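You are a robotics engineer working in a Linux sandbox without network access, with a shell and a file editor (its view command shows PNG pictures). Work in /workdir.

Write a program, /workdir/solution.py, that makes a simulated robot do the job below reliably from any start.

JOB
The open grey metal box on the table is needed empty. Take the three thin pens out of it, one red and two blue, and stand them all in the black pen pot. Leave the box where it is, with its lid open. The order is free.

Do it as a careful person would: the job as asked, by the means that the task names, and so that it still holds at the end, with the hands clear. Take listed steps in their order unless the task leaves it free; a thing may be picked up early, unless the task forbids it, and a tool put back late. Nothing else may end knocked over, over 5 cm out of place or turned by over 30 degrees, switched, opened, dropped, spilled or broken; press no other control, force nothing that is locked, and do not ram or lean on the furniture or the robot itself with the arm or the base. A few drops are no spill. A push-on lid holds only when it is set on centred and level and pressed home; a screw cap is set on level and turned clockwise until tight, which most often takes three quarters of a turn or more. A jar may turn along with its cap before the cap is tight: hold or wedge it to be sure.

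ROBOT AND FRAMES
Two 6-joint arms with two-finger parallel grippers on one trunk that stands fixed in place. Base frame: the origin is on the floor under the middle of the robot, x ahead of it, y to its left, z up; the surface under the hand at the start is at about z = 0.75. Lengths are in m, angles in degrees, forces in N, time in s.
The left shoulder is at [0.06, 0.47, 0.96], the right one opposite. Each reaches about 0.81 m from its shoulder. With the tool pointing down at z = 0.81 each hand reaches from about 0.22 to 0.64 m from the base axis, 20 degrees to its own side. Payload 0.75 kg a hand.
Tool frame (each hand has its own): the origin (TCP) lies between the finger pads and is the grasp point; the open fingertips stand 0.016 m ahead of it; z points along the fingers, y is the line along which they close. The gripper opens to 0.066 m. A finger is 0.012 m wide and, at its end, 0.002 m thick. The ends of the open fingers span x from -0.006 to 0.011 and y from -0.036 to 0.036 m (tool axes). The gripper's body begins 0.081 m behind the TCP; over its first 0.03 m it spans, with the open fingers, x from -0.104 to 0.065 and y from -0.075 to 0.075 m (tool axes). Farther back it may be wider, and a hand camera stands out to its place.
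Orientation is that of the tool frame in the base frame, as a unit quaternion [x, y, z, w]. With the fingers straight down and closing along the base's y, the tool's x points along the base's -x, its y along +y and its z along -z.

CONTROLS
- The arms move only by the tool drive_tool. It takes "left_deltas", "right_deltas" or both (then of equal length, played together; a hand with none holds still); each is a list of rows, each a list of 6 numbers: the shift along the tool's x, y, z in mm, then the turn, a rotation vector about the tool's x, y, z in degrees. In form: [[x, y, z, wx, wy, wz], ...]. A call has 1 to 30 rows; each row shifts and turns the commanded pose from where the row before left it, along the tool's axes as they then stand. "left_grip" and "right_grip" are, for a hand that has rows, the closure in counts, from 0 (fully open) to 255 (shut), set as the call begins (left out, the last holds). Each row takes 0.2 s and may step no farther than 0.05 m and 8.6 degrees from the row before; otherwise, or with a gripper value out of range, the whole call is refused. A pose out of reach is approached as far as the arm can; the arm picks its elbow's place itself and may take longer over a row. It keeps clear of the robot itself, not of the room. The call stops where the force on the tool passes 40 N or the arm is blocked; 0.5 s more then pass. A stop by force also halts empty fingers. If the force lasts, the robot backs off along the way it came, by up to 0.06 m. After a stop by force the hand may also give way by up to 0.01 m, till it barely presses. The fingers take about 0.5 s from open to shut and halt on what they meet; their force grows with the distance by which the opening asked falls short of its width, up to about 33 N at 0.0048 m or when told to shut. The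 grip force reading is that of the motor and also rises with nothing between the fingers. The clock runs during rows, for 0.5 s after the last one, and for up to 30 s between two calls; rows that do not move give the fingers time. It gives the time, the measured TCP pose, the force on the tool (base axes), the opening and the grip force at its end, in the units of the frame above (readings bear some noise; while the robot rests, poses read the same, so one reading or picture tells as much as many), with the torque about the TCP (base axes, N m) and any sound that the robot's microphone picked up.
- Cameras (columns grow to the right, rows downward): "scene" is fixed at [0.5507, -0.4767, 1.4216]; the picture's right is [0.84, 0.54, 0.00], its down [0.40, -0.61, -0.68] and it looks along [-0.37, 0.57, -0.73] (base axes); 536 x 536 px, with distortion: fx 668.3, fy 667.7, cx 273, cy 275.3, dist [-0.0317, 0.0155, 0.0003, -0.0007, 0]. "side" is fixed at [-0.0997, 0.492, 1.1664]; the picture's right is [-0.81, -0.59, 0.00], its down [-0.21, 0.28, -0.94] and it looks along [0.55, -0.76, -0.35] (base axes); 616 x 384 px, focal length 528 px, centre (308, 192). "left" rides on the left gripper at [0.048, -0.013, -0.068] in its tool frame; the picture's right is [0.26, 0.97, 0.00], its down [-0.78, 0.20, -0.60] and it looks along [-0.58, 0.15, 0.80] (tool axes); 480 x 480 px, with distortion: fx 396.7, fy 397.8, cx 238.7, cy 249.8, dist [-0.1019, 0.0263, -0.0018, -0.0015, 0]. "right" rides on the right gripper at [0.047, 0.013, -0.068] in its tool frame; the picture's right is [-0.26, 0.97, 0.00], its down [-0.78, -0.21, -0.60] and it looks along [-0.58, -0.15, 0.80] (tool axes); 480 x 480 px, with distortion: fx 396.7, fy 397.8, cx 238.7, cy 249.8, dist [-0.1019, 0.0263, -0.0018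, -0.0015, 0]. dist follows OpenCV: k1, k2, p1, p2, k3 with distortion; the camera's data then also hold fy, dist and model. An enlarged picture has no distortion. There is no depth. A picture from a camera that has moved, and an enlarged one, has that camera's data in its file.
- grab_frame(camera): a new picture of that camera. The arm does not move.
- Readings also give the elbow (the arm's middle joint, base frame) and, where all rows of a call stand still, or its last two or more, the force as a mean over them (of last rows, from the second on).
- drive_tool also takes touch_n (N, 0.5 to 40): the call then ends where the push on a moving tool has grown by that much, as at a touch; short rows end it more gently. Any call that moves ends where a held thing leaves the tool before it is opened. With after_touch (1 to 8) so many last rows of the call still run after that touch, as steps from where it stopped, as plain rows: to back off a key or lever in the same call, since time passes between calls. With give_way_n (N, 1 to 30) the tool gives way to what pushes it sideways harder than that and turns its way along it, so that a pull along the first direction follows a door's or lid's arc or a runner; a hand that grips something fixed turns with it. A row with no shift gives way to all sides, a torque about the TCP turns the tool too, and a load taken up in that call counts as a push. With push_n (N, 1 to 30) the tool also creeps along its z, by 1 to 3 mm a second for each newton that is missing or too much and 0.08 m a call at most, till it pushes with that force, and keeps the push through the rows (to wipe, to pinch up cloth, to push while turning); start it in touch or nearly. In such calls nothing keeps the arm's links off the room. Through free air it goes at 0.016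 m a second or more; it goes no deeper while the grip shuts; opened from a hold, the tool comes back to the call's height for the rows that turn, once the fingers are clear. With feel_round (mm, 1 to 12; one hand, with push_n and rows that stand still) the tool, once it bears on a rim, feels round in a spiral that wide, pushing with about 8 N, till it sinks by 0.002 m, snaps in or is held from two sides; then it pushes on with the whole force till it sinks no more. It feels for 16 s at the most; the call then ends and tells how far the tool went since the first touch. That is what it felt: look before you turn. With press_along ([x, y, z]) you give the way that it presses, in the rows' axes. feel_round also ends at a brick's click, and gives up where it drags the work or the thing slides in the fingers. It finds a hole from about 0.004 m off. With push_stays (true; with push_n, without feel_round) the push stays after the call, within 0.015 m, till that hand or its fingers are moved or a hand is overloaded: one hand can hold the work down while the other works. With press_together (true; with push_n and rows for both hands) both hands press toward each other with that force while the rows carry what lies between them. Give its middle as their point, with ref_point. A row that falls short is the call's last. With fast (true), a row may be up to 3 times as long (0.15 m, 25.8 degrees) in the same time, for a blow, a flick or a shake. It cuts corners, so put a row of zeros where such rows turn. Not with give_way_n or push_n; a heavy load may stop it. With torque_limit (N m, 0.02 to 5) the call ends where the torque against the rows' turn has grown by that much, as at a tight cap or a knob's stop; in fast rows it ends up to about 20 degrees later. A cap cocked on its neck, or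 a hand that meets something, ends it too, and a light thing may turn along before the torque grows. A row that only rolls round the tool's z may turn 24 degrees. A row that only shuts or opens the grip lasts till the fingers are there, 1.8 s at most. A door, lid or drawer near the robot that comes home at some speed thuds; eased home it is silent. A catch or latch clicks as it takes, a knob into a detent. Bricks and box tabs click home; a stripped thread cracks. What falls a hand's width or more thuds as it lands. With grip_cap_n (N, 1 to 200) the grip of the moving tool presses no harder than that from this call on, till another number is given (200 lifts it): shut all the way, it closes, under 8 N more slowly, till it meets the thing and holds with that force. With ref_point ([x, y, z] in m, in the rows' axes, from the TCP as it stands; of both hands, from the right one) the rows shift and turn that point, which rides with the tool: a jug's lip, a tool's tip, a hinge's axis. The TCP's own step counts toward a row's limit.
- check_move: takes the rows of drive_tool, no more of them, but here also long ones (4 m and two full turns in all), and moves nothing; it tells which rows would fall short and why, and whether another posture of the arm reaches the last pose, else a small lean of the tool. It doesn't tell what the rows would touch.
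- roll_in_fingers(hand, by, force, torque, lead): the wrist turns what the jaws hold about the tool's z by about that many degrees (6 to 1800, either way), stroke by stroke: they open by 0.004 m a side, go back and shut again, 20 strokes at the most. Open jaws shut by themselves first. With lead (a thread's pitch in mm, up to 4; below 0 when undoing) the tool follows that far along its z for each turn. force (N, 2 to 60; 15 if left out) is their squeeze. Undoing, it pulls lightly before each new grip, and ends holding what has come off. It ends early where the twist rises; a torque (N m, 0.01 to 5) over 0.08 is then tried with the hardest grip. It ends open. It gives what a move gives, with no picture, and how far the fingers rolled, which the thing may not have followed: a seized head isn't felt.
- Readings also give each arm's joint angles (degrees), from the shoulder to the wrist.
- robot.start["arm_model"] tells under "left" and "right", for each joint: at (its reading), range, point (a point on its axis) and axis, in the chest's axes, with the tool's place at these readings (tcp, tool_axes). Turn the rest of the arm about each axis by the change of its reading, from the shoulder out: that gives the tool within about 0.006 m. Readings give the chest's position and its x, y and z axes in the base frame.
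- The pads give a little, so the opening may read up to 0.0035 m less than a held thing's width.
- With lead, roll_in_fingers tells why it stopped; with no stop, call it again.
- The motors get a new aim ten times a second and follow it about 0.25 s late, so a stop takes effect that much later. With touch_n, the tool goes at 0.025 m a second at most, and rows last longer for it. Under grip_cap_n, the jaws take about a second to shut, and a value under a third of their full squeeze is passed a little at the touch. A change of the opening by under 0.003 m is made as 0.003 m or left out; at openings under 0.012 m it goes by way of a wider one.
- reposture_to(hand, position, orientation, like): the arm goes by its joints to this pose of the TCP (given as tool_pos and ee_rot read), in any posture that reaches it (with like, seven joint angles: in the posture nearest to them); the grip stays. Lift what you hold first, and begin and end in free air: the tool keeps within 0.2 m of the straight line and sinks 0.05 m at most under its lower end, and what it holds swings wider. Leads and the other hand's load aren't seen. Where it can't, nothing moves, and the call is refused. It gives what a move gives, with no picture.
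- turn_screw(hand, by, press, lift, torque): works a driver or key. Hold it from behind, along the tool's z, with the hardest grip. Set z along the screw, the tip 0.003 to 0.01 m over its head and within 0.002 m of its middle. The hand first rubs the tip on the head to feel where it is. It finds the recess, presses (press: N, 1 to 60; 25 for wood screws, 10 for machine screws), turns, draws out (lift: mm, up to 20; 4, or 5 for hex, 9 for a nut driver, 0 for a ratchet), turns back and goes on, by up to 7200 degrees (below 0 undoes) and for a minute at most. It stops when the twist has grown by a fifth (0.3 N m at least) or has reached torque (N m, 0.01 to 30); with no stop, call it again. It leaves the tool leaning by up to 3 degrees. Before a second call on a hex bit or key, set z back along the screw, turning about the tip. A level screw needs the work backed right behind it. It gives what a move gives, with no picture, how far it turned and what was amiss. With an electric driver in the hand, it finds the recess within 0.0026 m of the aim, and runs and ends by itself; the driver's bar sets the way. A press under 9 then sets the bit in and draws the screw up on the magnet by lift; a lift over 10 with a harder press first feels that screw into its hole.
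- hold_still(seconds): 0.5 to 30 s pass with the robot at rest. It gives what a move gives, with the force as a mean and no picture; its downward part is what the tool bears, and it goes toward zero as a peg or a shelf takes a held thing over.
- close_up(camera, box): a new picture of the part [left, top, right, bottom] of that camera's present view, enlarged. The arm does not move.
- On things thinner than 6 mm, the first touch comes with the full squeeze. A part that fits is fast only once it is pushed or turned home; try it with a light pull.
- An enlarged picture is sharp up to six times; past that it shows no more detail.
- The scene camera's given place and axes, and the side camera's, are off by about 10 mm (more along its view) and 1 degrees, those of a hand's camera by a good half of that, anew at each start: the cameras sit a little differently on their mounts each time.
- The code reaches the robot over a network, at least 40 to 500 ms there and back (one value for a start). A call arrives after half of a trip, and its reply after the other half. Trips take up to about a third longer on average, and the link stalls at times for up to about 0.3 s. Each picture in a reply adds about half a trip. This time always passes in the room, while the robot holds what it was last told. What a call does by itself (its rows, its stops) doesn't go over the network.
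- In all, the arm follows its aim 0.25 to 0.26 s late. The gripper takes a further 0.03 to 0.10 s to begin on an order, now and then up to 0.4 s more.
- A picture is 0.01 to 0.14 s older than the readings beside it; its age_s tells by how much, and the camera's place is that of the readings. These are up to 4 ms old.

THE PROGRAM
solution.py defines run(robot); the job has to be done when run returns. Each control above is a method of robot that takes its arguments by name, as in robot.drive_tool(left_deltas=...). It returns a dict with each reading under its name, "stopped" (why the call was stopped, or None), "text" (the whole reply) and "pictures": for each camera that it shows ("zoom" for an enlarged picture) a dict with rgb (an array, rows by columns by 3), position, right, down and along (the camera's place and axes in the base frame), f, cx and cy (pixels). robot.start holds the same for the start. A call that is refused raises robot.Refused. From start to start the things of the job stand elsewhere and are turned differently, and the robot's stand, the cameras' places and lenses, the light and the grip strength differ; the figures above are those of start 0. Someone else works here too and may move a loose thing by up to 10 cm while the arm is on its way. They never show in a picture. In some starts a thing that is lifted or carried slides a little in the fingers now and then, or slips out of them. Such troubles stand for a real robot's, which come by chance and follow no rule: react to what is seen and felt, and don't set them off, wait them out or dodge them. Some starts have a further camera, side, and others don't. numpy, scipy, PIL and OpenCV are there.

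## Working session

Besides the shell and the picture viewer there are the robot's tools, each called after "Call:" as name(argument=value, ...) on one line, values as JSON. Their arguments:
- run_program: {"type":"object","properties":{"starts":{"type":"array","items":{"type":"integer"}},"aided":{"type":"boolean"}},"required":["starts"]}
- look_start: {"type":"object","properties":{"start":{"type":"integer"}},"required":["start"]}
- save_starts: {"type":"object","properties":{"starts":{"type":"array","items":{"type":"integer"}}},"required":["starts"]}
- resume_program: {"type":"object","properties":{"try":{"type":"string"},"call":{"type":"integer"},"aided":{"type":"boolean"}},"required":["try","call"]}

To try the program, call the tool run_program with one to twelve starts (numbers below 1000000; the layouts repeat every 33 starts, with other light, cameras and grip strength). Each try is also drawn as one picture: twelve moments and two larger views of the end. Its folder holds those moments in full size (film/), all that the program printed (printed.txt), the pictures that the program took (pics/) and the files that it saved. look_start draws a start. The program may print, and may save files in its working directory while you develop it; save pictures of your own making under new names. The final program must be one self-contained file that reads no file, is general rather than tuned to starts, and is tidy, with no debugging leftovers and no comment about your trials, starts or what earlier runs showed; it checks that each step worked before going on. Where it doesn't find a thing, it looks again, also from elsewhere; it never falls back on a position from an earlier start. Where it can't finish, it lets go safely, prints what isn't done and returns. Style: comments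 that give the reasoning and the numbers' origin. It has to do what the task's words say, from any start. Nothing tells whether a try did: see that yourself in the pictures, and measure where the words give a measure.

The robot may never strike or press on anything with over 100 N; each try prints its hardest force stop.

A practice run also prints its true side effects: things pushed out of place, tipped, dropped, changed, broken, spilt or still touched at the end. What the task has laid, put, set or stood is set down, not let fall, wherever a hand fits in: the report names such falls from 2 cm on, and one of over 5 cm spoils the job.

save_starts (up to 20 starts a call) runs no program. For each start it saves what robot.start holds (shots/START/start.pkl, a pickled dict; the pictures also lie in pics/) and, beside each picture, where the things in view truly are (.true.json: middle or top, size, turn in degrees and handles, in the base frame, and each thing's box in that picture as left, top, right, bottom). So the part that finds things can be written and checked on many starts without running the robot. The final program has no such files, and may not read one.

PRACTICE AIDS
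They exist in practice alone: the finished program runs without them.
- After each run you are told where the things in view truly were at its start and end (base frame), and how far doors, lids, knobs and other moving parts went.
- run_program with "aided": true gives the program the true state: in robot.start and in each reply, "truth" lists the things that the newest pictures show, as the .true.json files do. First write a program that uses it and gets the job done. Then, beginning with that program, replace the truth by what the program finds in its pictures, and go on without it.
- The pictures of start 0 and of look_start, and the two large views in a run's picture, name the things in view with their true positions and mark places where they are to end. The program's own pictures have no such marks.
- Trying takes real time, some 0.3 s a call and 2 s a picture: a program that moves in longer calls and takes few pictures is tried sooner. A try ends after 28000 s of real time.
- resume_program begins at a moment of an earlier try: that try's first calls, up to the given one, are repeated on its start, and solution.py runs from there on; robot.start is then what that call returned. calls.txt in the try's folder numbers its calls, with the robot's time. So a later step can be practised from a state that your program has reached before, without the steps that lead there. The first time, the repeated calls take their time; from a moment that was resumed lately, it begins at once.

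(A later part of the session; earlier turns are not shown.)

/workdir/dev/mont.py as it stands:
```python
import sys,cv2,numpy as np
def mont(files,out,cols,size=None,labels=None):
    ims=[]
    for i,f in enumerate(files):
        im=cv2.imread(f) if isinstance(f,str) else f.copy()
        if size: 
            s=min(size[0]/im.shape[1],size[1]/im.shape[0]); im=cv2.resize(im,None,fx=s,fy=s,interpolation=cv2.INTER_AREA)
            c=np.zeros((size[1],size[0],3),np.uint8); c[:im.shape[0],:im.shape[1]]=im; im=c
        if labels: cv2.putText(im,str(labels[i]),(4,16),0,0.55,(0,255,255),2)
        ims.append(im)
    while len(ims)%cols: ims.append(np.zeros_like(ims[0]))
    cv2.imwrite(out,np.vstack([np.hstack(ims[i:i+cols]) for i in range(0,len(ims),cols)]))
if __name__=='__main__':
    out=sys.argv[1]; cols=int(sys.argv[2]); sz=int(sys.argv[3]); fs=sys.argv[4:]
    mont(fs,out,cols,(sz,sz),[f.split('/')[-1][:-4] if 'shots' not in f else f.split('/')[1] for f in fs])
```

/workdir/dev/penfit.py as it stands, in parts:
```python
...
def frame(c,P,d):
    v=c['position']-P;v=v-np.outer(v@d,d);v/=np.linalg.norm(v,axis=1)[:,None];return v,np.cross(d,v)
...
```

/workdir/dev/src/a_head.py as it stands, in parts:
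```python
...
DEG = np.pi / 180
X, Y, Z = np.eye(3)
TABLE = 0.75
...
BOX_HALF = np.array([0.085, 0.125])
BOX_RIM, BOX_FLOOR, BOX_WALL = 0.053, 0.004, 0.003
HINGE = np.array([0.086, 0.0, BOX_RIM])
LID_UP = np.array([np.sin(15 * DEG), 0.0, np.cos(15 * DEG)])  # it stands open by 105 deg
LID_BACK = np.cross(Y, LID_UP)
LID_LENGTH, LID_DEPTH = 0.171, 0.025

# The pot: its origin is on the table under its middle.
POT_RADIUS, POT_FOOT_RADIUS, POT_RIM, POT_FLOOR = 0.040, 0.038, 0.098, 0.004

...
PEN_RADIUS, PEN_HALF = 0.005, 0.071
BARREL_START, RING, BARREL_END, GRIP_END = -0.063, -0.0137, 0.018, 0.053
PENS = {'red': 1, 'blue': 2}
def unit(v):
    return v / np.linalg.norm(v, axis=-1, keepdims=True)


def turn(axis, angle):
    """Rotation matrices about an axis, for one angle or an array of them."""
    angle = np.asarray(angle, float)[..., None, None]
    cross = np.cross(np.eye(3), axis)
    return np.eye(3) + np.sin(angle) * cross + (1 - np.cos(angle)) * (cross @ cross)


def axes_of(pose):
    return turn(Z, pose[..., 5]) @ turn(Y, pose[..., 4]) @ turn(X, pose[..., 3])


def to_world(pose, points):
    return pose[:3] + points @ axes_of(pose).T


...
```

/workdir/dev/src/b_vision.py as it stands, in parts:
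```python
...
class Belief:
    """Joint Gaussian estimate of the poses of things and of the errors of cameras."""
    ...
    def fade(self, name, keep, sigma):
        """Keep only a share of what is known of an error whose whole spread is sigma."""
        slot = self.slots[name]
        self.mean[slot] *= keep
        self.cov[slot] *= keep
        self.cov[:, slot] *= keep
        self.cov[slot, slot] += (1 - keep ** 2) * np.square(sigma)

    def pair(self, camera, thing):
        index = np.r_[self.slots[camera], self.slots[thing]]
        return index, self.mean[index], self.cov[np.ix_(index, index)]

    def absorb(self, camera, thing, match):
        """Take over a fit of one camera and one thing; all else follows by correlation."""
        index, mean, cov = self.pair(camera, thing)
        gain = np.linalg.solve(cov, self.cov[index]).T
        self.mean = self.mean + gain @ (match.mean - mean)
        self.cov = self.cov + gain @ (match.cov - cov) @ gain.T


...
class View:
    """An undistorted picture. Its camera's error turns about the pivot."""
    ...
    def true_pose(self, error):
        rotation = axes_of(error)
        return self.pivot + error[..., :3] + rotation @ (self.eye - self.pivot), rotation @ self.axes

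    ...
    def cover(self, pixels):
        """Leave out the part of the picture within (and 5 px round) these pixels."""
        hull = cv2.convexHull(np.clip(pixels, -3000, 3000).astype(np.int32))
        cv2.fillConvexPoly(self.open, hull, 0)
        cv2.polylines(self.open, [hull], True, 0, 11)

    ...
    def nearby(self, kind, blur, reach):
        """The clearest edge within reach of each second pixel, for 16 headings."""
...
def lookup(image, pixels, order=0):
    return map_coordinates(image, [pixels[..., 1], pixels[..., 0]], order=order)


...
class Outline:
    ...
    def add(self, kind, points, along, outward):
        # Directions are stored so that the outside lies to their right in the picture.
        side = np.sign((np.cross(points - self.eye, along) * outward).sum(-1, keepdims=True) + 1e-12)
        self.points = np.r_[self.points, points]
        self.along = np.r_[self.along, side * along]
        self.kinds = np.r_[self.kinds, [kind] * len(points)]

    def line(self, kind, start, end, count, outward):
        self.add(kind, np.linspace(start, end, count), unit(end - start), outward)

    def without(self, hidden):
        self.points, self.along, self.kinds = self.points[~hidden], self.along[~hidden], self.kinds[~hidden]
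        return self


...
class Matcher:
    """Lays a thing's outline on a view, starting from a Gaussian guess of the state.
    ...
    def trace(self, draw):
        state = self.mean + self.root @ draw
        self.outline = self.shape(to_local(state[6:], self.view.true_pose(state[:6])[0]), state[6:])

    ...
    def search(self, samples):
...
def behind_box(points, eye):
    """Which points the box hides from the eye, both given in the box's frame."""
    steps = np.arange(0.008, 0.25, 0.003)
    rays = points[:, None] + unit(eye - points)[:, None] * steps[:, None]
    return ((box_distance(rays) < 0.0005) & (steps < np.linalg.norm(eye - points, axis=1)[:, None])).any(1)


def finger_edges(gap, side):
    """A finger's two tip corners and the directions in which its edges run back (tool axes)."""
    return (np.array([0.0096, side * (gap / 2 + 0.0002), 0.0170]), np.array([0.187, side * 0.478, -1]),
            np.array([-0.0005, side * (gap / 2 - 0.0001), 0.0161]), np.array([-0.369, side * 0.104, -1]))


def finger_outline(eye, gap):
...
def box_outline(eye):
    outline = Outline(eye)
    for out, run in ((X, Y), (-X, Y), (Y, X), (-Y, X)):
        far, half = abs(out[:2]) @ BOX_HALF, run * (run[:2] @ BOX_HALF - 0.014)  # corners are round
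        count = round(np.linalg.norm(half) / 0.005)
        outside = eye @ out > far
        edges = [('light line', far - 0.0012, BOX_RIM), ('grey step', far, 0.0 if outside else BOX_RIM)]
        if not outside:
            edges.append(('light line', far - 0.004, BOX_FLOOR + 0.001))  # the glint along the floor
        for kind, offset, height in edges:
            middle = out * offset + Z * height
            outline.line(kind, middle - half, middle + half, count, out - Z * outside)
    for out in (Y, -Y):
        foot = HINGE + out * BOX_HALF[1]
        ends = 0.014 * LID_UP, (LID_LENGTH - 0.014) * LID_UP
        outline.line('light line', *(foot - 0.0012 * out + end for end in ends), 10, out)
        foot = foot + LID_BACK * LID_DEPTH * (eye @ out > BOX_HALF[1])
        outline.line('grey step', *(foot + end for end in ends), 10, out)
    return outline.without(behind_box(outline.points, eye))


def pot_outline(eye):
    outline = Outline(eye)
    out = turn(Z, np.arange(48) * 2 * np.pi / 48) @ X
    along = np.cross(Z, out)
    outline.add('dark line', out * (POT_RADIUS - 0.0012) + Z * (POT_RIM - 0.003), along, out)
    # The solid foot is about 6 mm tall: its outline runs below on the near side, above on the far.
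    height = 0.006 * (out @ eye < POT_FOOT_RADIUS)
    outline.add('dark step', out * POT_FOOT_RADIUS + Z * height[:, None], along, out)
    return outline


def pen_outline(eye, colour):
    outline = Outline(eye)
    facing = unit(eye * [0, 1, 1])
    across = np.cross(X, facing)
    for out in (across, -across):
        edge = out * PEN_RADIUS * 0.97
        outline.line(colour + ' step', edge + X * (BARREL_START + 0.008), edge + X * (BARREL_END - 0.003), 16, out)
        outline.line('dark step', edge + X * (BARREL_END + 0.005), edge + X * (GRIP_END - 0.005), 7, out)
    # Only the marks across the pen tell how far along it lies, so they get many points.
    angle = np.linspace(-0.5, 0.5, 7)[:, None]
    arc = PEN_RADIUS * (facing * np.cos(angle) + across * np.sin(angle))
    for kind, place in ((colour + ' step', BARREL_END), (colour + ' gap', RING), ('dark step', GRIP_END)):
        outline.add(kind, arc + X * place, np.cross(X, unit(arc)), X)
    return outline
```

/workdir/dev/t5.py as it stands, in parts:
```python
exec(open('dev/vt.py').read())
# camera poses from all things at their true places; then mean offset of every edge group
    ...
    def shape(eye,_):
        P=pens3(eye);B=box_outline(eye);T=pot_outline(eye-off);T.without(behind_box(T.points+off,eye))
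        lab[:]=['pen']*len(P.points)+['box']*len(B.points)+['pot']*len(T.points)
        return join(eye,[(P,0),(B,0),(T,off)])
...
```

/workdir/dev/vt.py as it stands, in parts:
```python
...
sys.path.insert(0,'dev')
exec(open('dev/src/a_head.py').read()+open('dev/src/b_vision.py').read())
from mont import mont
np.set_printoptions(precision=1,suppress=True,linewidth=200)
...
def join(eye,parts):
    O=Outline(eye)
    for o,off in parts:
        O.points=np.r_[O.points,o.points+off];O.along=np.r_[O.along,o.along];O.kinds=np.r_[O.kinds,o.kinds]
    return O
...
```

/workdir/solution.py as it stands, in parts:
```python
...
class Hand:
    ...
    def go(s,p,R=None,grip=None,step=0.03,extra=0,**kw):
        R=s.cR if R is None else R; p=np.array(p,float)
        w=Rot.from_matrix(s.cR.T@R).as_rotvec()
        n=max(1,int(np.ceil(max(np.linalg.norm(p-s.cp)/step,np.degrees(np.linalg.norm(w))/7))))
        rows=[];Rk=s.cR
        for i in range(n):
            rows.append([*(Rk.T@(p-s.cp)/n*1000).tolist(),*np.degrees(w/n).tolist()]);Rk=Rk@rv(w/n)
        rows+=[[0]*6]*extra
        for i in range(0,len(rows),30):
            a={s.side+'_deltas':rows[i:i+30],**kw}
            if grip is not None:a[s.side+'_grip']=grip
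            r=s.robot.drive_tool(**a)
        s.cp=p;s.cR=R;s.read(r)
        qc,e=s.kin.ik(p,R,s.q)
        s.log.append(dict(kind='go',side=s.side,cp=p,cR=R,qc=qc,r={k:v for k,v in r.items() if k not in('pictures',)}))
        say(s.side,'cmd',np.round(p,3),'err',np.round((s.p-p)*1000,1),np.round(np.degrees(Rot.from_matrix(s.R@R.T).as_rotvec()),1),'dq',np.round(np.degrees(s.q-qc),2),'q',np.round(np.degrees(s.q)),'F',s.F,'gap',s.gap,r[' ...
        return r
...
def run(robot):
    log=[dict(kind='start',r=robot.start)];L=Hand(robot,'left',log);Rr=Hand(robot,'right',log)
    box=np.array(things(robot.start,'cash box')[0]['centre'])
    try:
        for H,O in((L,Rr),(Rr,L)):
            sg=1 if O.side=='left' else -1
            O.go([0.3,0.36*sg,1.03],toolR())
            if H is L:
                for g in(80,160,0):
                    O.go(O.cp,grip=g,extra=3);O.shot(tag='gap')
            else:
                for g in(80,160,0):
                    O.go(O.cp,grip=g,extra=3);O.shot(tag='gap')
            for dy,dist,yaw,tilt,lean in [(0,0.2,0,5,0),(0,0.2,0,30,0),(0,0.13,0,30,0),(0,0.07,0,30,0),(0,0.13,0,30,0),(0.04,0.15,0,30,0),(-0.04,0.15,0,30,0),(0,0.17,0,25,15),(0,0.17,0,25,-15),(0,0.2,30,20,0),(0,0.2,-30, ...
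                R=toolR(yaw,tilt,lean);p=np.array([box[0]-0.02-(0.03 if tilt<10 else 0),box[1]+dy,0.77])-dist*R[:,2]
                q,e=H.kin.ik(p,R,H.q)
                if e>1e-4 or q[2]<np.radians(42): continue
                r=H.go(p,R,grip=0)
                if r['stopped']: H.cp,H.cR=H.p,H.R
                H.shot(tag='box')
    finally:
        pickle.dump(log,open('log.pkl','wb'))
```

```bash
cd /workdir && python - <<'E'
s=open('dev/src/a_head.py').read()
s=s.replace("POT_RADIUS, POT_FOOT_RADIUS, POT_RIM, POT_FLOOR = 0.040, 0.038, 0.098, 0.004","POT_RADIUS, POT_WALL, POT_RIM, POT_FLOOR = 0.040, 0.003, 0.098, 0.004")
s=s.replace("-0.063, -0.0137, 0.018, 0.053","-0.061, -0.012, 0.0199, 0.052").replace("HINGE = np.array([0.086","HINGE = np.array([0.085")
s=s[:s.index("def to_world")]+'''def frame(position, axes):
    """Homogeneous transforms from positions and rotation matrices."""
    result = np.zeros(np.broadcast_shapes(np.shape(position)[:-1], np.shape(axes)[:-2]) + (4, 4))
    result[..., :3, :3], result[..., :3, 3], result[..., 3, 3] = axes, position, 1
    return result


def frame_of(pose):
    return frame(pose[..., :3], axes_of(pose))


def shifted(frames, shift):
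    return frame(frames[..., :3, 3] + shift, frames[..., :3, :3])


def backed_off(tools, distance):
    return shifted(tools, -distance * tools[..., :3, 2])


def carried(frames, points):
    return points @ frames[..., :3, :3].swapaxes(-1, -2) + frames[..., None, :3, 3]


def to_world(pose, points):
    return pose[:3] + points @ axes_of(pose).T


def to_local(pose, points):
    return (points - pose[:3]) @ axes_of(pose)


def block_distance(*spans):
    """Signed distance from a block, given (coordinate, low, high) for each of its axes."""
    excess = [np.maximum(low - value, value - high) for value, low, high in spans]
    return np.sqrt(sum(np.maximum(each, 0) ** 2 for each in excess)) + np.minimum(np.max(excess, 0), 0)


def box_distance(points):
    """Signed distance from the box's walls and lid, for points in the box's frame."""
    x, y, z = np.moveaxis(points, -1, 0)
    outside = np.maximum(abs(x) - BOX_HALF[0], abs(y) - BOX_HALF[1])
    walls = block_distance((outside, -BOX_WALL, 0), (z, -1, BOX_RIM))
    lid = block_distance((points @ LID_BACK - HINGE @ LID_BACK, 0, LID_DEPTH), (y, -BOX_HALF[1], BOX_HALF[1]),
                         (points @ LID_UP - HINGE @ LID_UP, 0, LID_LENGTH + LID_HANDLE))
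    return np.minimum(walls, lid)


def pot_distance(points):
    x, y, z = np.moveaxis(points, -1, 0)
    return block_distance((np.hypot(x, y), POT_RADIUS - POT_WALL, POT_RADIUS), (z, -1, POT_RIM))


def pen_distance(points):
    x, y, z = np.moveaxis(points, -1, 0)
    return np.sqrt(np.maximum(abs(x) - PEN_HALF, 0) ** 2 + y * y + z * z) - PEN_RADIUS
'''
s=s.replace("LID_LENGTH, LID_DEPTH = 0.171, 0.025","LID_LENGTH, LID_DEPTH, LID_HANDLE = 0.171, 0.025, 0.012")
open('dev/src/a_head.py','w').write(s)
s=open('dev/src/b_vision.py').read()
s=s.replace("('light line', far - 0.0012, BOX_RIM), ('grey step', far, 0.0 if outside else BOX_RIM)]","('light line', far - 0.0025, BOX_RIM), ('grey step', far - 0.0013, 0.005 if outside else BOX_RIM)]")
s=s.replace("('light line', far - 0.004, BOX_FLOOR + 0.001))  # the glint along the floor","('light line', far - 0.008, 0.0078))  # the glint where floor meets wall")
s=s.replace("foot - 0.0012 * out + end","foot - 0.002 * out + end").replace("foot = foot + LID_BACK * LID_DEPTH * (eye @ out > BOX_HALF[1])","foot = foot - 0.0015 * out + LID_BACK * (LID_DEPTH - 0.005) * (eye @ out > BOX_HALF[1])")
a=s.index("    outline.add('dark line'");b=s.index("def pen_outline")
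s=s[:a]+'''    outline.add('dark line', out * (POT_RADIUS - 0.0008) + Z * (POT_RIM - 0.0043), along, out)
    # The foot is a solid band: its outline runs below on the near side and above on the far one.
    height = np.where(out @ eye < POT_RADIUS, 0.0096, 0.001)
    outline.add('dark step', out * POT_RADIUS + Z * height[:, None], along, out)
    return outline


'''+s[b:]
open('dev/src/b_vision.py','w').write(s)
E
cat > dev/src/c_arm.py <<'E'


# ---------------------------------------------------------------------------- moving

class Trouble(Exception):
    """A step did not work; the job goes on from a fresh look at the table."""


# Links as in arm_model, with the arm straight up. Joints: waist, shoulder, elbow, roll, pitch, roll.
UPPER_ARM, FOREARM, WRIST_TO_TCP = np.array([0.0596, 0.0, 0.3]), 0.3, 0.2
# Inside the joints' ranges, and away from a straight wrist (where the rolls whirl) and
# a straight elbow (where joint friction reads as a force of 40 N and stops the arm).
JOINT_LOW = np.array([-120, -100, 40, -170, 10, -172]) * DEG
JOINT_HIGH = np.array([120, 66, 170, 170, 123, 172]) * DEG
# How far the command has to lead each joint to overcome its friction, going down and going up.
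# These are typical values; each move corrects them.
FRICTION_LEAD = np.array([[-0.3, -1.8, -0.8, -0.5, -0.5, -0.5], [0.3, 0.9, 0.8, 0.5, 0.5, 0.5]]) * DEG
FULL_GAP = 0.066


class Arm:
    """One arm, steered joint by joint through Cartesian rows. All poses here are as read."""

    def __init__(self, robot, side):
        self.robot, self.side = robot, side
        start = robot.start
        self.shoulder = np.add(start['chest position'], start['arm_model'][side]['point'][1])
        self.leads, self.lead = FRICTION_LEAD.copy(), np.zeros(6)
        self.read(start)
        self.command = self.tool

    def read(self, reply):
        self.tool = frame(np.array(reply[self.side + '_tool_pos']),
                          Rotation.from_quat(reply[self.side + '_ee_rot']).as_matrix())
        self.joints = self.inverse(self.tool)
        self.gap = reply[self.side + '_finger_gap']

    def forward(self, joints):
        """The tool's frames and the elbow's places."""
        waist, shoulder, elbow, roll, pitch, spin = np.moveaxis(joints, -1, 0)
        upper = turn(Z, waist) @ turn(Y, shoulder)
        lower = upper @ turn(Y, elbow)
        axes = lower @ turn(Z, roll) @ turn(Y, pitch) @ turn(Z, spin)
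        bend = self.shoulder + upper @ UPPER_ARM
        return frame(bend + FOREARM * lower[..., 2] + WRIST_TO_TCP * axes[..., 2], axes), bend

    def inverse(self, tools):
        """Joint angles, elbow up. Out of reach, the elbow's angle goes on falling below its range."""
        x, y, z = np.moveaxis(tools[..., :3, 3] - WRIST_TO_TCP * tools[..., :3, 2] - self.shoulder, -1, 0)
        upper, kink = np.linalg.norm(UPPER_ARM), np.arctan2(UPPER_ARM[0], UPPER_ARM[2])
        cosine = (x * x + y * y + z * z - upper ** 2 - FOREARM ** 2) / (2 * upper * FOREARM)
        bend = np.arccos(np.clip(cosine, -1, 1)) - np.maximum(cosine - 1, 0)
        waist = np.arctan2(y, x)
        shoulder = np.arctan2(np.hypot(x, y), z) - kink \
            - np.arctan2(FOREARM * np.sin(bend), upper + FOREARM * np.cos(bend))
        wrist = turn(Y, -shoulder - bend - kink) @ turn(Z, -waist) @ tools[..., :3, :3]
        return np.stack([waist, shoulder, bend + kink, np.arctan2(wrist[..., 1, 2], wrist[..., 0, 2]),
                         np.arccos(np.clip(wrist[..., 2, 2], -1, 1)),
                         np.arctan2(wrist[..., 2, 1], -wrist[..., 2, 0])], -1)

    def follow(self, path, step=0.025, pressing=False):
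        """Go through these joint angles. Returns why the robot stopped early, or None."""
        rows, last = [], self.joints
        for goal in path:
            change = goal - last
            self.lead = np.select([change < -0.1 * DEG, change > 0.1 * DEG], self.leads, self.lead)
            rows += self.rows_to(self.forward(goal + self.lead)[0], step)
            last = goal
        stopped = self.drive(rows + [[0] * 6])  # the last row lets the soft joints come to rest
        if not stopped and not pressing:
            # A joint that was still sliding at the end shows its present friction.
            self.lead = self.inverse(self.command) - self.joints
            sliding = np.array([change < -0.25 * DEG, change > 0.25 * DEG])
            learnt = np.clip(self.lead, FRICTION_LEAD - 2 * DEG, FRICTION_LEAD + 2 * DEG)
            self.leads = np.where(sliding, learnt, self.leads)
        return stopped

    def rows_to(self, tool, step):
        """Equal rows from the commanded pose to a new one, well within a row's 8.6 deg."""
        shift = tool[:3, 3] - self.command[:3, 3]
        twist = Rotation.from_matrix(self.command[:3, :3].T @ tool[:3, :3]).as_rotvec()
        count = int(max(np.linalg.norm(shift) / step, np.linalg.norm(twist) / (8 * DEG))) + 1
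        rows = []
        for index in range(count):
            axes = self.command[:3, :3] @ Rotation.from_rotvec(twist * index / count).as_matrix()
            rows.append(np.r_[shift @ axes * 1000 / count, twist / DEG / count].tolist())
        self.command = tool
        return rows

    def drive(self, rows, **options):
        for first in range(0, len(rows), 30):
            reply = self.robot.drive_tool(**{self.side + '_deltas': rows[first:first + 30]}, **options)
            self.read(reply)
            if reply['stopped']:
                self.command, self.lead = self.tool, np.zeros(6)
                return reply['stopped']
        return None

    def set_gap(self, gap):
        # Four still rows cover the fingers' 0.5 s and their late start.
        self.drive([[0] * 6] * 4, **{self.side + '_grip': round(255 * (1 - gap / FULL_GAP))})


def joint_margin(joints):
    return np.minimum(joints - JOINT_LOW, JOINT_HIGH - joints).min(-1)


def hand_spheres(gap):
    """Centres (tool axes) and radii that cover the hand, with room for errors of aim."""
    spheres = []
    for side in (1, -1):
        front, front_edge, back, back_edge = finger_edges(gap, side)
        for length in (0.0, 0.012, 0.024, 0.036, 0.05, 0.065):
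            outer = side * (gap / 2 + 0.002 + min(0.4 * length, 0.019))
            for x, _, z in (front + length * front_edge, back + length * back_edge):
                spheres.append([x, outer, z, 0.003 + 0.05 * length])
    spheres += [[0, y, -0.10, 0.04] for y in (-0.045, 0, 0.045)]  # the fingers' rail
    spheres += [[0.052, 0, -0.085, 0.03], [0, 0, -0.15, 0.05], [0, 0, -0.2, 0.05]]  # camera, motor, wrist
    spheres += [[-0.082, 0, z, 0.042] for z in (-0.105, -0.125)]  # the housing at the hand's back
    return np.array(spheres)


def pen_spheres():
    return np.array([[x, 0, 0, PEN_RADIUS] for x in np.linspace(-PEN_HALF, PEN_HALF, 13)])


def hold_frame(tilt, place):
    """The frame of a pen in the tool's, when taken off a flat surface at this place along it.

    The tool leans by the tilt toward the pen's tip, and its lowest corner touches the surface.
    """
    axes = turn(Y, tilt - np.pi)
    along, up = axes[..., 0], axes[..., 2]
    front, _, back, _ = finger_edges(0.0, 0)
    height = np.minimum(up @ front, up @ back) + PEN_RADIUS
    return frame(up * height[..., None] + along * (along @ (front + back) / 2 - place)[..., None], axes)
E
cat > dev/src/d_plan.py <<'E'


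# ---------------------------------------------------------------------------- planning

IMPOSSIBLE = 100.0
PICK_GAP, RELEASE_GAP, HOLD_GAP = 0.028, 0.024, 0.010
PICK_LOOKS = (0.13, 0.06)  # from nearer, the box's wall hides the pen
LIFT = 0.08  # clears the box's rim by 3 cm
HOVER = 0.035  # the tip's height over the pot's rim: pens in the pot stand out by 0.025

GRASP_RANGE = np.array([[0 * DEG, -0.050, -18 * DEG], [35 * DEG, -0.005, 18 * DEG]])  # tilt, place, lean
# The hand's bearing from the pot, the pen's lean toward the hand and sideways, and the tip's place.
STAND_RANGE = np.array([[-1.5 * np.pi, 0 * DEG, -25 * DEG, -0.026, -0.026],
                        [1.5 * np.pi, 28 * DEG, 25 * DEG, 0.026, 0.026]])


def optimise(cost, bounds, count=1200):
    """Minimise a cost of many candidates at once by narrowing random search."""
    random = np.random.default_rng(0)
    low, high = bounds
    candidates = random.uniform(low, high, (2 * count, len(low)))
    for scatter in (0.15, 0.08, 0.04, 0.02):
        best = candidates[np.argsort(cost(candidates))[:20]]
        noise = random.normal(size=(count // 2, len(low))) * scatter * (high - low)
        candidates = np.r_[best, np.clip(np.resize(best, noise.shape) + noise, low, high)]
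    costs = cost(candidates)
    return candidates[costs.argmin()], costs.min()


def strain(room, ample):
    """Cost of having little room: 0 if it is ample, 1 if there is none, impossible below that."""
    return np.maximum(1 - room / ample, 0) ** 2 + IMPOSSIBLE * (room < 0)


class Planner:
    """Chooses poses that the arms reach with room to spare. All poses here are true ones."""

    def __init__(self, belief):
        self.belief = belief
        self.lying = {}  # name in the belief: colour
        self.standing = []  # colour and frame (in the pot's) of each pen in the pot

    def room(self, spheres, frames):
        """The least distance of spheres that ride on frames from box, pot, furniture and clutter."""
        points = carried(frames, spheres[:, :3])
        x, _, z = np.moveaxis(points, -1, 0)
        distances = [block_distance((x, -1, 0.19), (z, -1, 0.835))]  # the robot's own platform
        if 'box' in self.belief and 'pot' in self.belief:
            box, pot = self.belief['box'], self.belief['pot']
            # The back of the table is not searched for clutter; a basket there is 0.12 m tall.
            back = np.where(points[..., 1] < box[1] - BOX_HALF[1], pot[0] + 0.06, box[0] + 0.1)
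            distances += [box_distance(to_local(box, points)), pot_distance(points - pot[:3]),
                          block_distance((x, np.maximum(back, CLUTTER_X), 9), (z, -1, TABLE + 0.13))]
        else:
            distances.append(z - (TABLE + 0.24))  # as tall as the lid, wherever that may be
        return (np.min(distances, 0) - spheres[:, 3]).min(-1)

    def room_from_pens(self, spheres, frames, pens):
        room = np.ones(frames.shape[:-2])
        for pen in pens:
            points = carried(np.linalg.inv(pen) @ frames, spheres[:, :3])
            room = np.minimum(room, (pen_distance(points) - spheres[:, 3]).min(-1))
        return room

    def standing_frames(self):
        return [shifted(pen, self.belief['pot'][:3]) for _, pen in self.standing]

    def reach_cost(self, arm, tools):
        """Cost of going through tool frames (first axis) in a straight line."""
        joints = arm.inverse(tools)
        whirl = abs(np.diff(joints, axis=0)).max((0, -1))  # a roll would have to pass its stop
        # The hand's true pose differs from its reading by up to 7 deg.
        return strain(joint_margin(joints).min(0) - 4 * DEG, 14 * DEG) + IMPOSSIBLE * (whirl > 90 * DEG)

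    def grasp_tool(self, pen, grasp):
        tilt, place, lean = np.moveaxis(grasp, -1, 0)
        return pen @ frame(np.zeros(3), turn(X, lean)) @ np.linalg.inv(hold_frame(tilt, place))

    def grasp_cost(self, arm, pen, grasp, others):
        tool = self.grasp_tool(pen, grasp)
        tools = np.array([backed_off(tool, PICK_LOOKS[0]), backed_off(tool, 0.03), tool, shifted(tool, LIFT * Z)])
        hand = hand_spheres(PICK_GAP)
        return (self.reach_cost(arm, tools) + strain(self.room(hand, tools).min(0), 0.008)
                + np.minimum(strain(self.room_from_pens(hand, tool, others) + 0.004, 0.012), 3)
                + 0.5 * (grasp[..., 2] / (15 * DEG)) ** 2)  # leaning lifts one finger off the surface

    def stand_pen(self, stand):
        """The frame of a pen that stands on the pot's floor."""
        bearing, toward, sideways, x, y = np.moveaxis(stand, -1, 0)
        axes = turn(Z, bearing) @ turn(X, sideways) @ turn(Y, np.pi / 2 + toward)
        tip = self.belief['pot'][:3] + np.stack([x, y, np.full_like(x, POT_FLOOR)], -1)
        return frame(tip - PEN_HALF * axes[..., 0], axes)

    def stand_tools(self, arm, hold, stand):
        """Tool frames to look at the pot, to hover over it, to look again on the way in, and at the end."""
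        pen = self.stand_pen(stand)
        tool = pen @ np.linalg.inv(hold)
        tip, rim = carried(pen, PEN_HALF * X[None])[..., 0, :], self.belief['pot'][:3] + POT_RIM * Z
        # The tip goes in halfway between the pot's middle and its own place, so as to miss the rim.
        hover = shifted(tool, (rim - tip) * [0.5, 0.5, 1] + HOVER * Z)
        # Shut fingers hide most of the picture: the pot shows above them and beside the pen's end.
        sight = tool[..., :3, :3] @ unit(np.array([-0.22, 0.12 * np.sign(arm.eye[1]), 1]))
        eye = carried(hover, arm.eye[None])[..., 0, :]
        distance = np.minimum((eye - rim)[..., 2:] / np.maximum(-sight[..., 2:], 0.1), 0.36)
        look = shifted(hover, (rim - distance * sight - eye) * [1, 1, 0])
        return np.array([look, hover, 0.3 * hover + 0.7 * tool, tool])

    def stand_cost(self, arm, hold, stand):
        tools = self.stand_tools(arm, hold, stand)
        hand, others = hand_spheres(RELEASE_GAP), self.standing_frames()
        way_in = np.array([share * tools[1] + (1 - share) * tools[3] for share in (0.6, 0.4, 0.2, 0)]) @ hold
        tools = np.r_[tools, [backed_off(tools[3], 0.06)]]
        # Other pens are light and give way, so they may be brushed; the pot must not be.
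        return (self.reach_cost(arm, tools) + strain(self.room(hand, tools).min(0) + 0.002, 0.016)
                + strain(self.room(pen_spheres(), way_in).min(0) - 0.003, 0.010)
                + np.minimum(strain(self.room_from_pens(hand, tools[3], others) + 0.012, 0.020), 3)
                + np.minimum(strain(self.room_from_pens(pen_spheres(), way_in, others).min(0) + 0.011, 0.018), 3)
                + self.overhang(tools[0] @ hold))

    def overhang(self, pens):
        """Cost of carrying a pen in front of box and pot, where there may be no table under it."""
        front = min(self.belief['box'][0] - BOX_HALF[0], self.belief['pot'][0] - POT_RADIUS)
        return np.maximum(front + 0.02 - pens[..., 0, 3], 0) / 0.1

    def others(self, name):
        return [frame_of(self.belief[other]) for other in self.lying if other != name]

    def plan_direct(self, arm, name):
        """The grasp with which this arm best takes the pen and stands it in the pot."""
        def cost(each):
            return (self.grasp_cost(arm, frame_of(self.belief[name]), each[:, :3], self.others(name))
                    + self.stand_cost(arm, hold_frame(each[:, 0], each[:, 1]), each[:, 3:]))

        best, least = optimise(cost, np.c_[GRASP_RANGE, STAND_RANGE])
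        return best, least


CLUTTER_X = 0.55
E
cat > dev/t7.py <<'E'
import sys,time
exec(''.join(open(f'dev/src/{n}.py').read() for n in('a_head','b_vision','c_arm','d_plan')))
src=open('dev/vt.py').read();exec(src[:src.index('exec(')]+src[src.index('from mont'):])
class R:pass
for s in map(int,sys.argv[1:]):
    d,b,p=start(s);r=R();r.start=d;arms=[Arm(r,h) for h in('left','right')]
    for a in arms:a.eye=np.array([.048,-.013 if a.side=='left' else .013,-.068])
    B=Belief();B.start('box',b,1e-3);B.start('pot',p,1e-3);P=Planner(B);t=time.time();out=f'{s} '
    for i,y in enumerate((-.05,.05)):
        B.start('pen',b+[0,y,.009,0,0,0],1e-3)
        res=[P.plan_direct(a,'pen') for a in arms];k=int(np.argmin([c for _,c in res]));x=res[k][0]
        out+='| %5.1f %5.1f '%(res[0][1],res[1][1])+' '.join('%4.0f'%v for v in x*[57.3,1e3,57.3,57.3,57.3,57.3,1e3,1e3])
    print(out,'%.1fs'%(time.time()-t),flush=True)
E
export OMP_NUM_THREADS=1; (python dev/t7.py $(seq 0 16) > /tmp/a.txt &  python dev/t7.py $(seq 17 32) > /tmp/b.txt; wait); cat /tmp/a.txt /tmp/b.txt
```

```text
0 |   0.4   0.2    9  -48    3  270    0   -5    8   -7|   0.8   2.1    8  -46    0 -270    2   10  -16   15 1.0s
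1 |   1.1   0.8   16  -38    7  269    0    2  -12   -9|   1.5 107.8   20  -32    5  101    0   -7   10   17 1.0s
2 |   0.9 130.8   25  -28   -3   87    0    7  -19    2|   1.2 168.3   22  -33    1 -270    0    2  -10  -16 0.9s
3 |   1.3 126.5   14  -44   -0 -260    0    3  -16   13|   1.2 152.2   12  -46    2  105    0   -1   -3  -12 1.0s
4 | 103.9   0.9   27  -26   -1  -83    1   -5    2   -1| 102.6   1.8   19  -32   13  -85    0    5    6  -11 1.0s
5 |   1.4   2.1   10  -49   -4  111    2   -2  -18    1|   1.1 123.6   11  -48   -3 -253    0  -12   -3   14 1.1s
6 | 105.9   1.2   18  -35    9  270    0    1   -8   -5| 105.5 110.8   12  -38    6  126    6    2  -14    2 1.0s
7 |   0.8 114.2   21  -31   -3  100    1   -4   10   16|   1.0 139.6   31  -22    3 -261    2   -0  -14   12 1.1s
8 |   0.3 135.3   12  -47   -1   72    4  -11    8   -0|   0.4 174.2    9  -43    4   74    0   -7    4   16 1.0s
9 |   1.3 129.5   23  -26    3  101    1   15  -16    1|   1.2 163.9   17  -35    5 -265    0   -4  -13   11 1.0s
10 |   0.3 114.3    8  -49    1   65    0  -15   14    9|   0.2 137.8    7  -48   -2   66    1  -10   14   12 1.0s
11 | 105.1   0.2    9  -49    0  255    1   -4    6    5| 105.4   1.4    9  -42   18  258    2   -8    5    3 1.0s
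12 |   1.1 128.2    8  -49   -4  145    1    2  -11   12|   1.2 166.7    8  -44   -7  144    0    4  -12   11 1.1s
13 |   1.7   2.3   23  -30    7 -270    0   -1    6  -18|   1.3 126.3   34  -22    2   81    1   -8    2   14 1.0s
14 |   2.7   1.0   16  -36    3  270    0   -4    2   -6|   1.5   1.5   16  -37    8  270    0   -2   -4  -16 1.0s
15 |   0.9   1.9   15  -41   -2 -270    0    7  -21    5|   0.8 123.7   22  -31    0   56    0   -0    9   17 1.0s
16 | 255.9   1.0   19  -36   -2  261    0   -2    9   -8| 133.8   1.0   24  -26    1  270    1    7   12  -11 1.0s
17 |   1.9   2.6   35  -23    4 -268    3    3    1  -12|   1.6 127.1   34  -22    6 -265    1   -0   -9    3 1.1s
18 |   0.8 125.2   20  -34   -0   83    0    2    7    3|   1.0 160.7    7  -49   -0 -270    0   -2   -8  -18 1.0s
19 |   1.0   0.5   10  -46    3  -81    0    3   -1  -16|   0.8   2.8   12  -46    2 -270    0   -2  -20   -2 0.9s
20 | 226.5   0.2   10  -47    2 -100    6   10    0   -3| 135.5   1.6   21  -30   13 -108   12    2    5    5 1.0s
21 | 119.5   0.8   21  -34    3  266    0   -2  -10   15| 120.0   1.7   27  -25   13  267    3    0    2   -9 1.0s
22 | 148.8   1.1   31  -22    5  -80    3    3    6   -7| 138.1   1.3   32  -23    2  269    6  -11  -17   -3 1.0s
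23 |   1.3 143.2   35  -21    3   65    0    7  -23   -6|   1.5 192.6   30  -24    8   62    0   -1  -13  -13 1.0s
24 |   2.0   1.0   12  -43    7  270    1   -4   10   -9|   1.9 114.2   20  -29    4  100   13    8  -23   -6 1.2s
25 |   2.1   0.3   12  -47    2  -82    0    3  -13    5|   1.6   1.8   11  -46    2 -270    2   -2   16   10 1.0s
26 | 106.6   1.7   22  -30   12  266    1   -0  -16   -3| 105.6 117.0   29  -25    0 -213    9   23  -25   23 1.1s
27 |   1.9 103.9   29  -25    5  151    0   16  -20   -3|   2.4 130.1   18  -39   -1  139    0   -4    6    8 1.0s
28 |   1.4   0.5   10  -47    2  270    0   -6    8   -7|   1.3   2.4   21  -34    3   89    1    2   10   16 1.1s
29 | 135.0   1.3   28  -24    0  -92    2  -10    5   -0| 130.0   2.0   27  -27   14  270    0  -14   -3   -7 0.9s
30 |   3.1   1.3   21  -32   10  -79    0    2    8    1|   2.5 114.0   21  -30    7  112    0   15  -19    1 1.1s
31 | 225.7   1.0   22  -22   -3  -86    1   -8   -1   -2| 106.7   0.9   21  -32    3  -84    0    0   -2  -14 0.9s
32 | 115.9 102.8   35  -49   14 -115    2    2   10   -9| 116.9 129.5   11  -40  -18  163    3   17  -10  -17 1.0s
```

```bash
cd /workdir && cat > dev/src/d_plan.py <<'E'


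# ---------------------------------------------------------------------------- planning

IMPOSSIBLE = 100.0
PICK_GAP, RELEASE_GAP, HOLD_GAP = 0.028, 0.024, 0.010
PICK_LOOKS = (0.13, 0.06)  # from nearer, the box's wall hides the pen
LIFT = 0.08  # clears the box's rim by 3 cm
HOVER = 0.035  # the tip's height over the pot's rim: pens in the pot stand out by 0.025
CLUTTER_X = 0.55

# The tool's tilt toward the pen's tip, the place along the pen, and the tool's lean sideways.
GRASP_RANGE = np.array([[0 * DEG, -0.050, -18 * DEG], [35 * DEG, -0.005, 18 * DEG]])
# The hand's bearing from the pot, the pen's lean toward the hand and sideways, and the tip's place.
STAND_RANGE = np.array([[-1.7 * np.pi, 0 * DEG, -25 * DEG, -0.026, -0.026],
                        [1.7 * np.pi, 28 * DEG, 25 * DEG, 0.026, 0.026]])


def optimise(cost, bounds, count=2000):
    """Minimise a cost of many candidates at once by narrowing random search."""
    random = np.random.default_rng(0)
    low, high = np.array(bounds)
    candidates = random.uniform(low, high, (2 * count, len(low)))
    for scatter in (0.15, 0.1, 0.06, 0.03, 0.015):
        best = candidates[np.argsort(cost(candidates))[:20]]
        noise = random.normal(size=(count // 2, len(low))) * scatter * (high - low)
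        candidates = np.r_[best, np.clip(np.resize(best, noise.shape) + noise, low, high)]
    costs = cost(candidates)
    return candidates[costs.argmin()], costs.min()


def strain(room, ample):
    """Cost of having little room: 0 if it is ample, 1 if there is none, impossible below that."""
    return np.maximum(1 - room / ample, 0) ** 2 + IMPOSSIBLE * (room < 0)


def surface_tool(pen, hold, lean):
    """The tool's frame at a pen that lies on a surface."""
    return pen @ frame(np.zeros(3), turn(X, lean)) @ np.linalg.inv(hold)


class Planner:
    """Chooses poses that the arms reach with room to spare. All poses here are true ones."""

    def __init__(self, belief):
        self.belief = belief
        self.lying = {}  # name in the belief: colour
        self.standing = []  # colour and frame (from the pot's origin) of each pen in the pot

    def room(self, points, radii):
        """The least distance of spheres from the box, the pot, the robot's platform and clutter."""
        x, y, z = np.moveaxis(points, -1, 0)
        distances = [block_distance((x, -1, 0.19), (z, -1, 0.835))]
        if 'box' in self.belief and 'pot' in self.belief:
            box, pot = self.belief['box'], self.belief['pot']
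            # The back of the table is not searched for clutter; a basket there is 0.12 m tall.
            back = np.where(y < box[1] - BOX_HALF[1], pot[0] + 0.06, box[0] + 0.1)
            distances += [box_distance(to_local(box, points)), pot_distance(points - pot[:3]),
                          block_distance((x, np.maximum(back, CLUTTER_X), 9), (z, -1, TABLE + 0.13))]
        else:
            distances.append(z - (TABLE + 0.24))  # as tall as the lid, wherever that may be
        return (np.min(distances, 0) - radii).min(-1)

    def arm_room(self, arm, joints, spheres):
        tools, elbows = arm.forward(joints)
        points = carried(tools, spheres[:, :3])
        wrists = backed_off(tools, WRIST_TO_TCP)[..., :3, 3]
        forearm = np.stack([share * elbows + (1 - share) * wrists for share in (0.2, 0.4)], -2)
        over_table = (points[..., 2] - spheres[:, 3] - TABLE)[..., spheres[:, 2] < -0.06].min(-1)
        return np.min([self.room(points, spheres[:, 3]), self.room(forearm, 0.05), over_table], 0)

    def room_from_pens(self, spheres, frames, pens):
        room = np.ones(frames.shape[:-2])
        for pen in pens:
            points = carried(np.linalg.inv(pen) @ frames, spheres[:, :3])
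            room = np.minimum(room, (pen_distance(points) - spheres[:, 3]).min(-1))
        return room

    def standing_frames(self):
        return [shifted(pen, self.belief['pot'][:3]) for _, pen in self.standing]

    def lying_frames(self, but=None):
        return [frame_of(self.belief[name]) for name in self.lying if name != but]

    def rest_height(self, points):
        """The height of a pen's axis when it lies at these places: in the box or on the table."""
        inside = (abs(to_local(self.belief['box'], points)[..., :2]) < BOX_HALF).all(-1)
        return TABLE + PEN_RADIUS + BOX_FLOOR * inside

    def overhang(self, pens):
        """Cost of carrying a pen in front of box and pot, where there may be no table under it."""
        front = min(self.belief['box'][0] - BOX_HALF[0], self.belief['pot'][0] - POT_RADIUS)
        return np.maximum(front + 0.02 - pens[..., 0, 3], 0) / 0.1

    def course_cost(self, arm, tools, gap, ample):
        """Cost of going straight from each of these tool frames (first axis) to the next."""
        joints = arm.inverse(tools)
        whirl = abs(np.diff(joints, axis=0)).max((0, -1), initial=0)  # a roll would pass its stop
        # Some degrees are kept in hand, since the true pose differs from the reading.
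        return (strain(joint_margin(joints).min(0) - 4 * DEG, 14 * DEG) + IMPOSSIBLE * (whirl > 90 * DEG)
                + strain(self.arm_room(arm, joints, hand_spheres(gap)).min(0), ample))

    def surface_cost(self, arm, pen, hold, lean, others):
        """Cost of taking a pen from a surface, or of laying it there."""
        tool = surface_tool(pen, hold, lean)
        tools = np.array([backed_off(tool, PICK_LOOKS[0]), backed_off(tool, 0.03), tool, shifted(tool, LIFT * Z)])
        return (self.course_cost(arm, tools, PICK_GAP, 0.008)
                + np.minimum(strain(self.room_from_pens(hand_spheres(PICK_GAP), tool, others) + 0.004, 0.012), 3)
                + 0.5 * (lean / (15 * DEG)) ** 2)  # leaning lifts one finger off the surface

    def stand_pen(self, stand):
        """The frame of a pen that stands on the pot's floor."""
        bearing, toward, sideways, x, y = np.moveaxis(stand, -1, 0)
        axes = turn(Z, bearing) @ turn(X, sideways) @ turn(Y, np.pi / 2 + toward)
        tip = self.belief['pot'][:3] + np.stack([x, y, np.full_like(x, POT_FLOOR)], -1)
        return frame(tip - PEN_HALF * axes[..., 0], axes)

    def stand_tools(self, arm, hold, stand):
        """Tool frames to look at the pot, to hover over it, to look again on the way in, and at the end."""
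        pen = self.stand_pen(stand)
        tool = pen @ np.linalg.inv(hold)
        tip, rim = carried(pen, PEN_HALF * X[None])[..., 0, :], self.belief['pot'][:3] + POT_RIM * Z
        # The tip goes in halfway between the pot's middle and its own place, so as to miss the rim.
        hover = shifted(tool, (rim - tip) * [0.5, 0.5, 1] + HOVER * Z)
        # Shut fingers hide most of the picture: the pot shows above them and beside the pen's end.
        sight = tool[..., :3, :3] @ unit(np.array([-0.22, 0.12 * np.sign(arm.eye[1]), 1]))
        eye = carried(hover, arm.eye[None])[..., 0, :]
        distance = np.minimum((eye - rim)[..., 2:] / np.maximum(-sight[..., 2:], 0.1), 0.36)
        look = shifted(hover, (rim - distance * sight - eye) * [1, 1, 0])
        return np.array([look, hover, 0.3 * hover + 0.7 * tool, tool])

    def stand_cost(self, arm, hold, stand):
        tools, others = self.stand_tools(arm, hold, stand), self.standing_frames()
        way_in = np.array([share * tools[1] + (1 - share) * tools[3] for share in (0.6, 0.4, 0.2, 0)]) @ hold
        pen, hand = pen_spheres(), hand_spheres(RELEASE_GAP)
        # Other pens are light and give way, so they may be brushed; the pot must not be.
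        return (self.course_cost(arm, np.r_[tools, [backed_off(tools[3], 0.06)]], RELEASE_GAP, 0.014)
                + strain(self.room(carried(way_in, pen[:, :3]), PEN_RADIUS).min(0) - 0.003, 0.010)
                + np.minimum(strain(self.room_from_pens(hand, tools[3], others) + 0.012, 0.020), 3)
                + np.minimum(strain(self.room_from_pens(pen, way_in, others).min(0) + 0.011, 0.018), 3)
                + self.overhang(tools[0] @ hold))

    def laid_pen(self, lay):
        place = np.stack([lay[..., 0], lay[..., 1], np.zeros_like(lay[..., 0])], -1)
        return frame(place + Z * self.rest_height(place)[..., None], turn(Z, lay[..., 2]))

    def lay_range(self):
        """Place and heading of a pen laid down for the other hand, the lean, and that hand's grasp.

        Within the rectangle round box and pot there is sure to be table.
        """
        box, pot = self.belief['box'][:2], self.belief['pot'][:2]
        low, high = np.minimum(box - BOX_HALF, pot - POT_RADIUS), np.maximum(box + BOX_HALF, pot + POT_RADIUS)
        return np.c_[[[*low + 0.03, -np.pi / 2, -18 * DEG], [*high - 0.03, np.pi / 2, 18 * DEG]], GRASP_RANGE]

    def lay_cost(self, arm, taker, hold, lay, others):
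        pen, spheres = self.laid_pen(lay), pen_spheres()
        return (self.surface_cost(arm, pen, hold, lay[:, 3], others)
                + self.surface_cost(taker, pen, hold_frame(lay[:, 4], lay[:, 5]), lay[:, 6], others)
                + strain(self.room(carried(pen, spheres[:, :3]), PEN_RADIUS) - 0.01, 0.02)
                + strain(self.room_from_pens(spheres, pen, others) - 0.02, 0.02))

    def plan_pick(self, arm, name, taker=None):
        """The best grasp for standing the pen in the pot or, given a taker, for laying it in its reach."""
        pen, others = frame_of(self.belief[name]), self.lying_frames(name)

        def cost(each):
            hold, rest = hold_frame(each[:, 0], each[:, 1]), each[:, 3:]
            then = self.lay_cost(arm, taker, hold, rest, others) if taker else self.stand_cost(arm, hold, rest)
            return self.surface_cost(arm, pen, hold, each[:, 2], others) + then

        best, least = optimise(cost, np.c_[GRASP_RANGE, self.lay_range() if taker else STAND_RANGE])
        return best[:3], least

    def plan_stand(self, arm, hold, near=None):
        """The best way to stand a held pen in the pot; near an earlier one, if that is given."""
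        bounds = STAND_RANGE.copy()
        if near is not None:
            bounds[:, :3] = near[:3] + np.outer([-1, 1], [12 * DEG, 6 * DEG, 6 * DEG])
        return optimise(lambda each: self.stand_cost(arm, hold, each), bounds)

    def plan_view(self, arm, target):
        """A tool frame from which the hand's camera looks down on a point, between the open fingers."""
        def tool(each):
            yaw, lean, tilt, distance = np.moveaxis(each, -1, 0)
            axes = turn(Z, yaw) @ turn(X, lean) @ turn(Y, np.pi - tilt)
            sight = axes @ unit(np.array([-0.45, 0, 1]))
            return frame(target - distance[..., None] * sight - axes @ arm.eye, axes), sight

        def cost(each):
            tools, sight = tool(each)
            return (self.course_cost(arm, tools[None], FULL_GAP, 0.05) + 3 * (1 + sight[:, 2]) + 3 * each[:, 3]
                    + 0.1 * np.linalg.norm(arm.inverse(tools) - arm.joints, axis=-1))

        best, least = optimise(cost, [[-2, -0.5, -0.5, 0.3], [2, 0.5, 0.5, 0.5]], 500)
        return tool(best)[0], least

    def plan_park(self, arm, eye):
        """A high tool frame on the arm's own side, where it least blocks a fixed camera's view."""
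        targets = np.array(list(itertools.product((0.3, 0.45, 0.6), np.linspace(-0.35, 0.35, 8), [TABLE])))
        sights = unit(targets - eye)

        def cost(places):
            tools = frame(places, turn(Y, np.pi))
            joints = arm.inverse(tools)
            chain = [places, backed_off(tools, WRIST_TO_TCP)[:, :3, 3], arm.forward(joints)[1], arm.shoulder + 0 * places]
            points = np.concatenate([np.linspace(a, b, 4) for a, b in zip(chain, chain[1:])]) - eye
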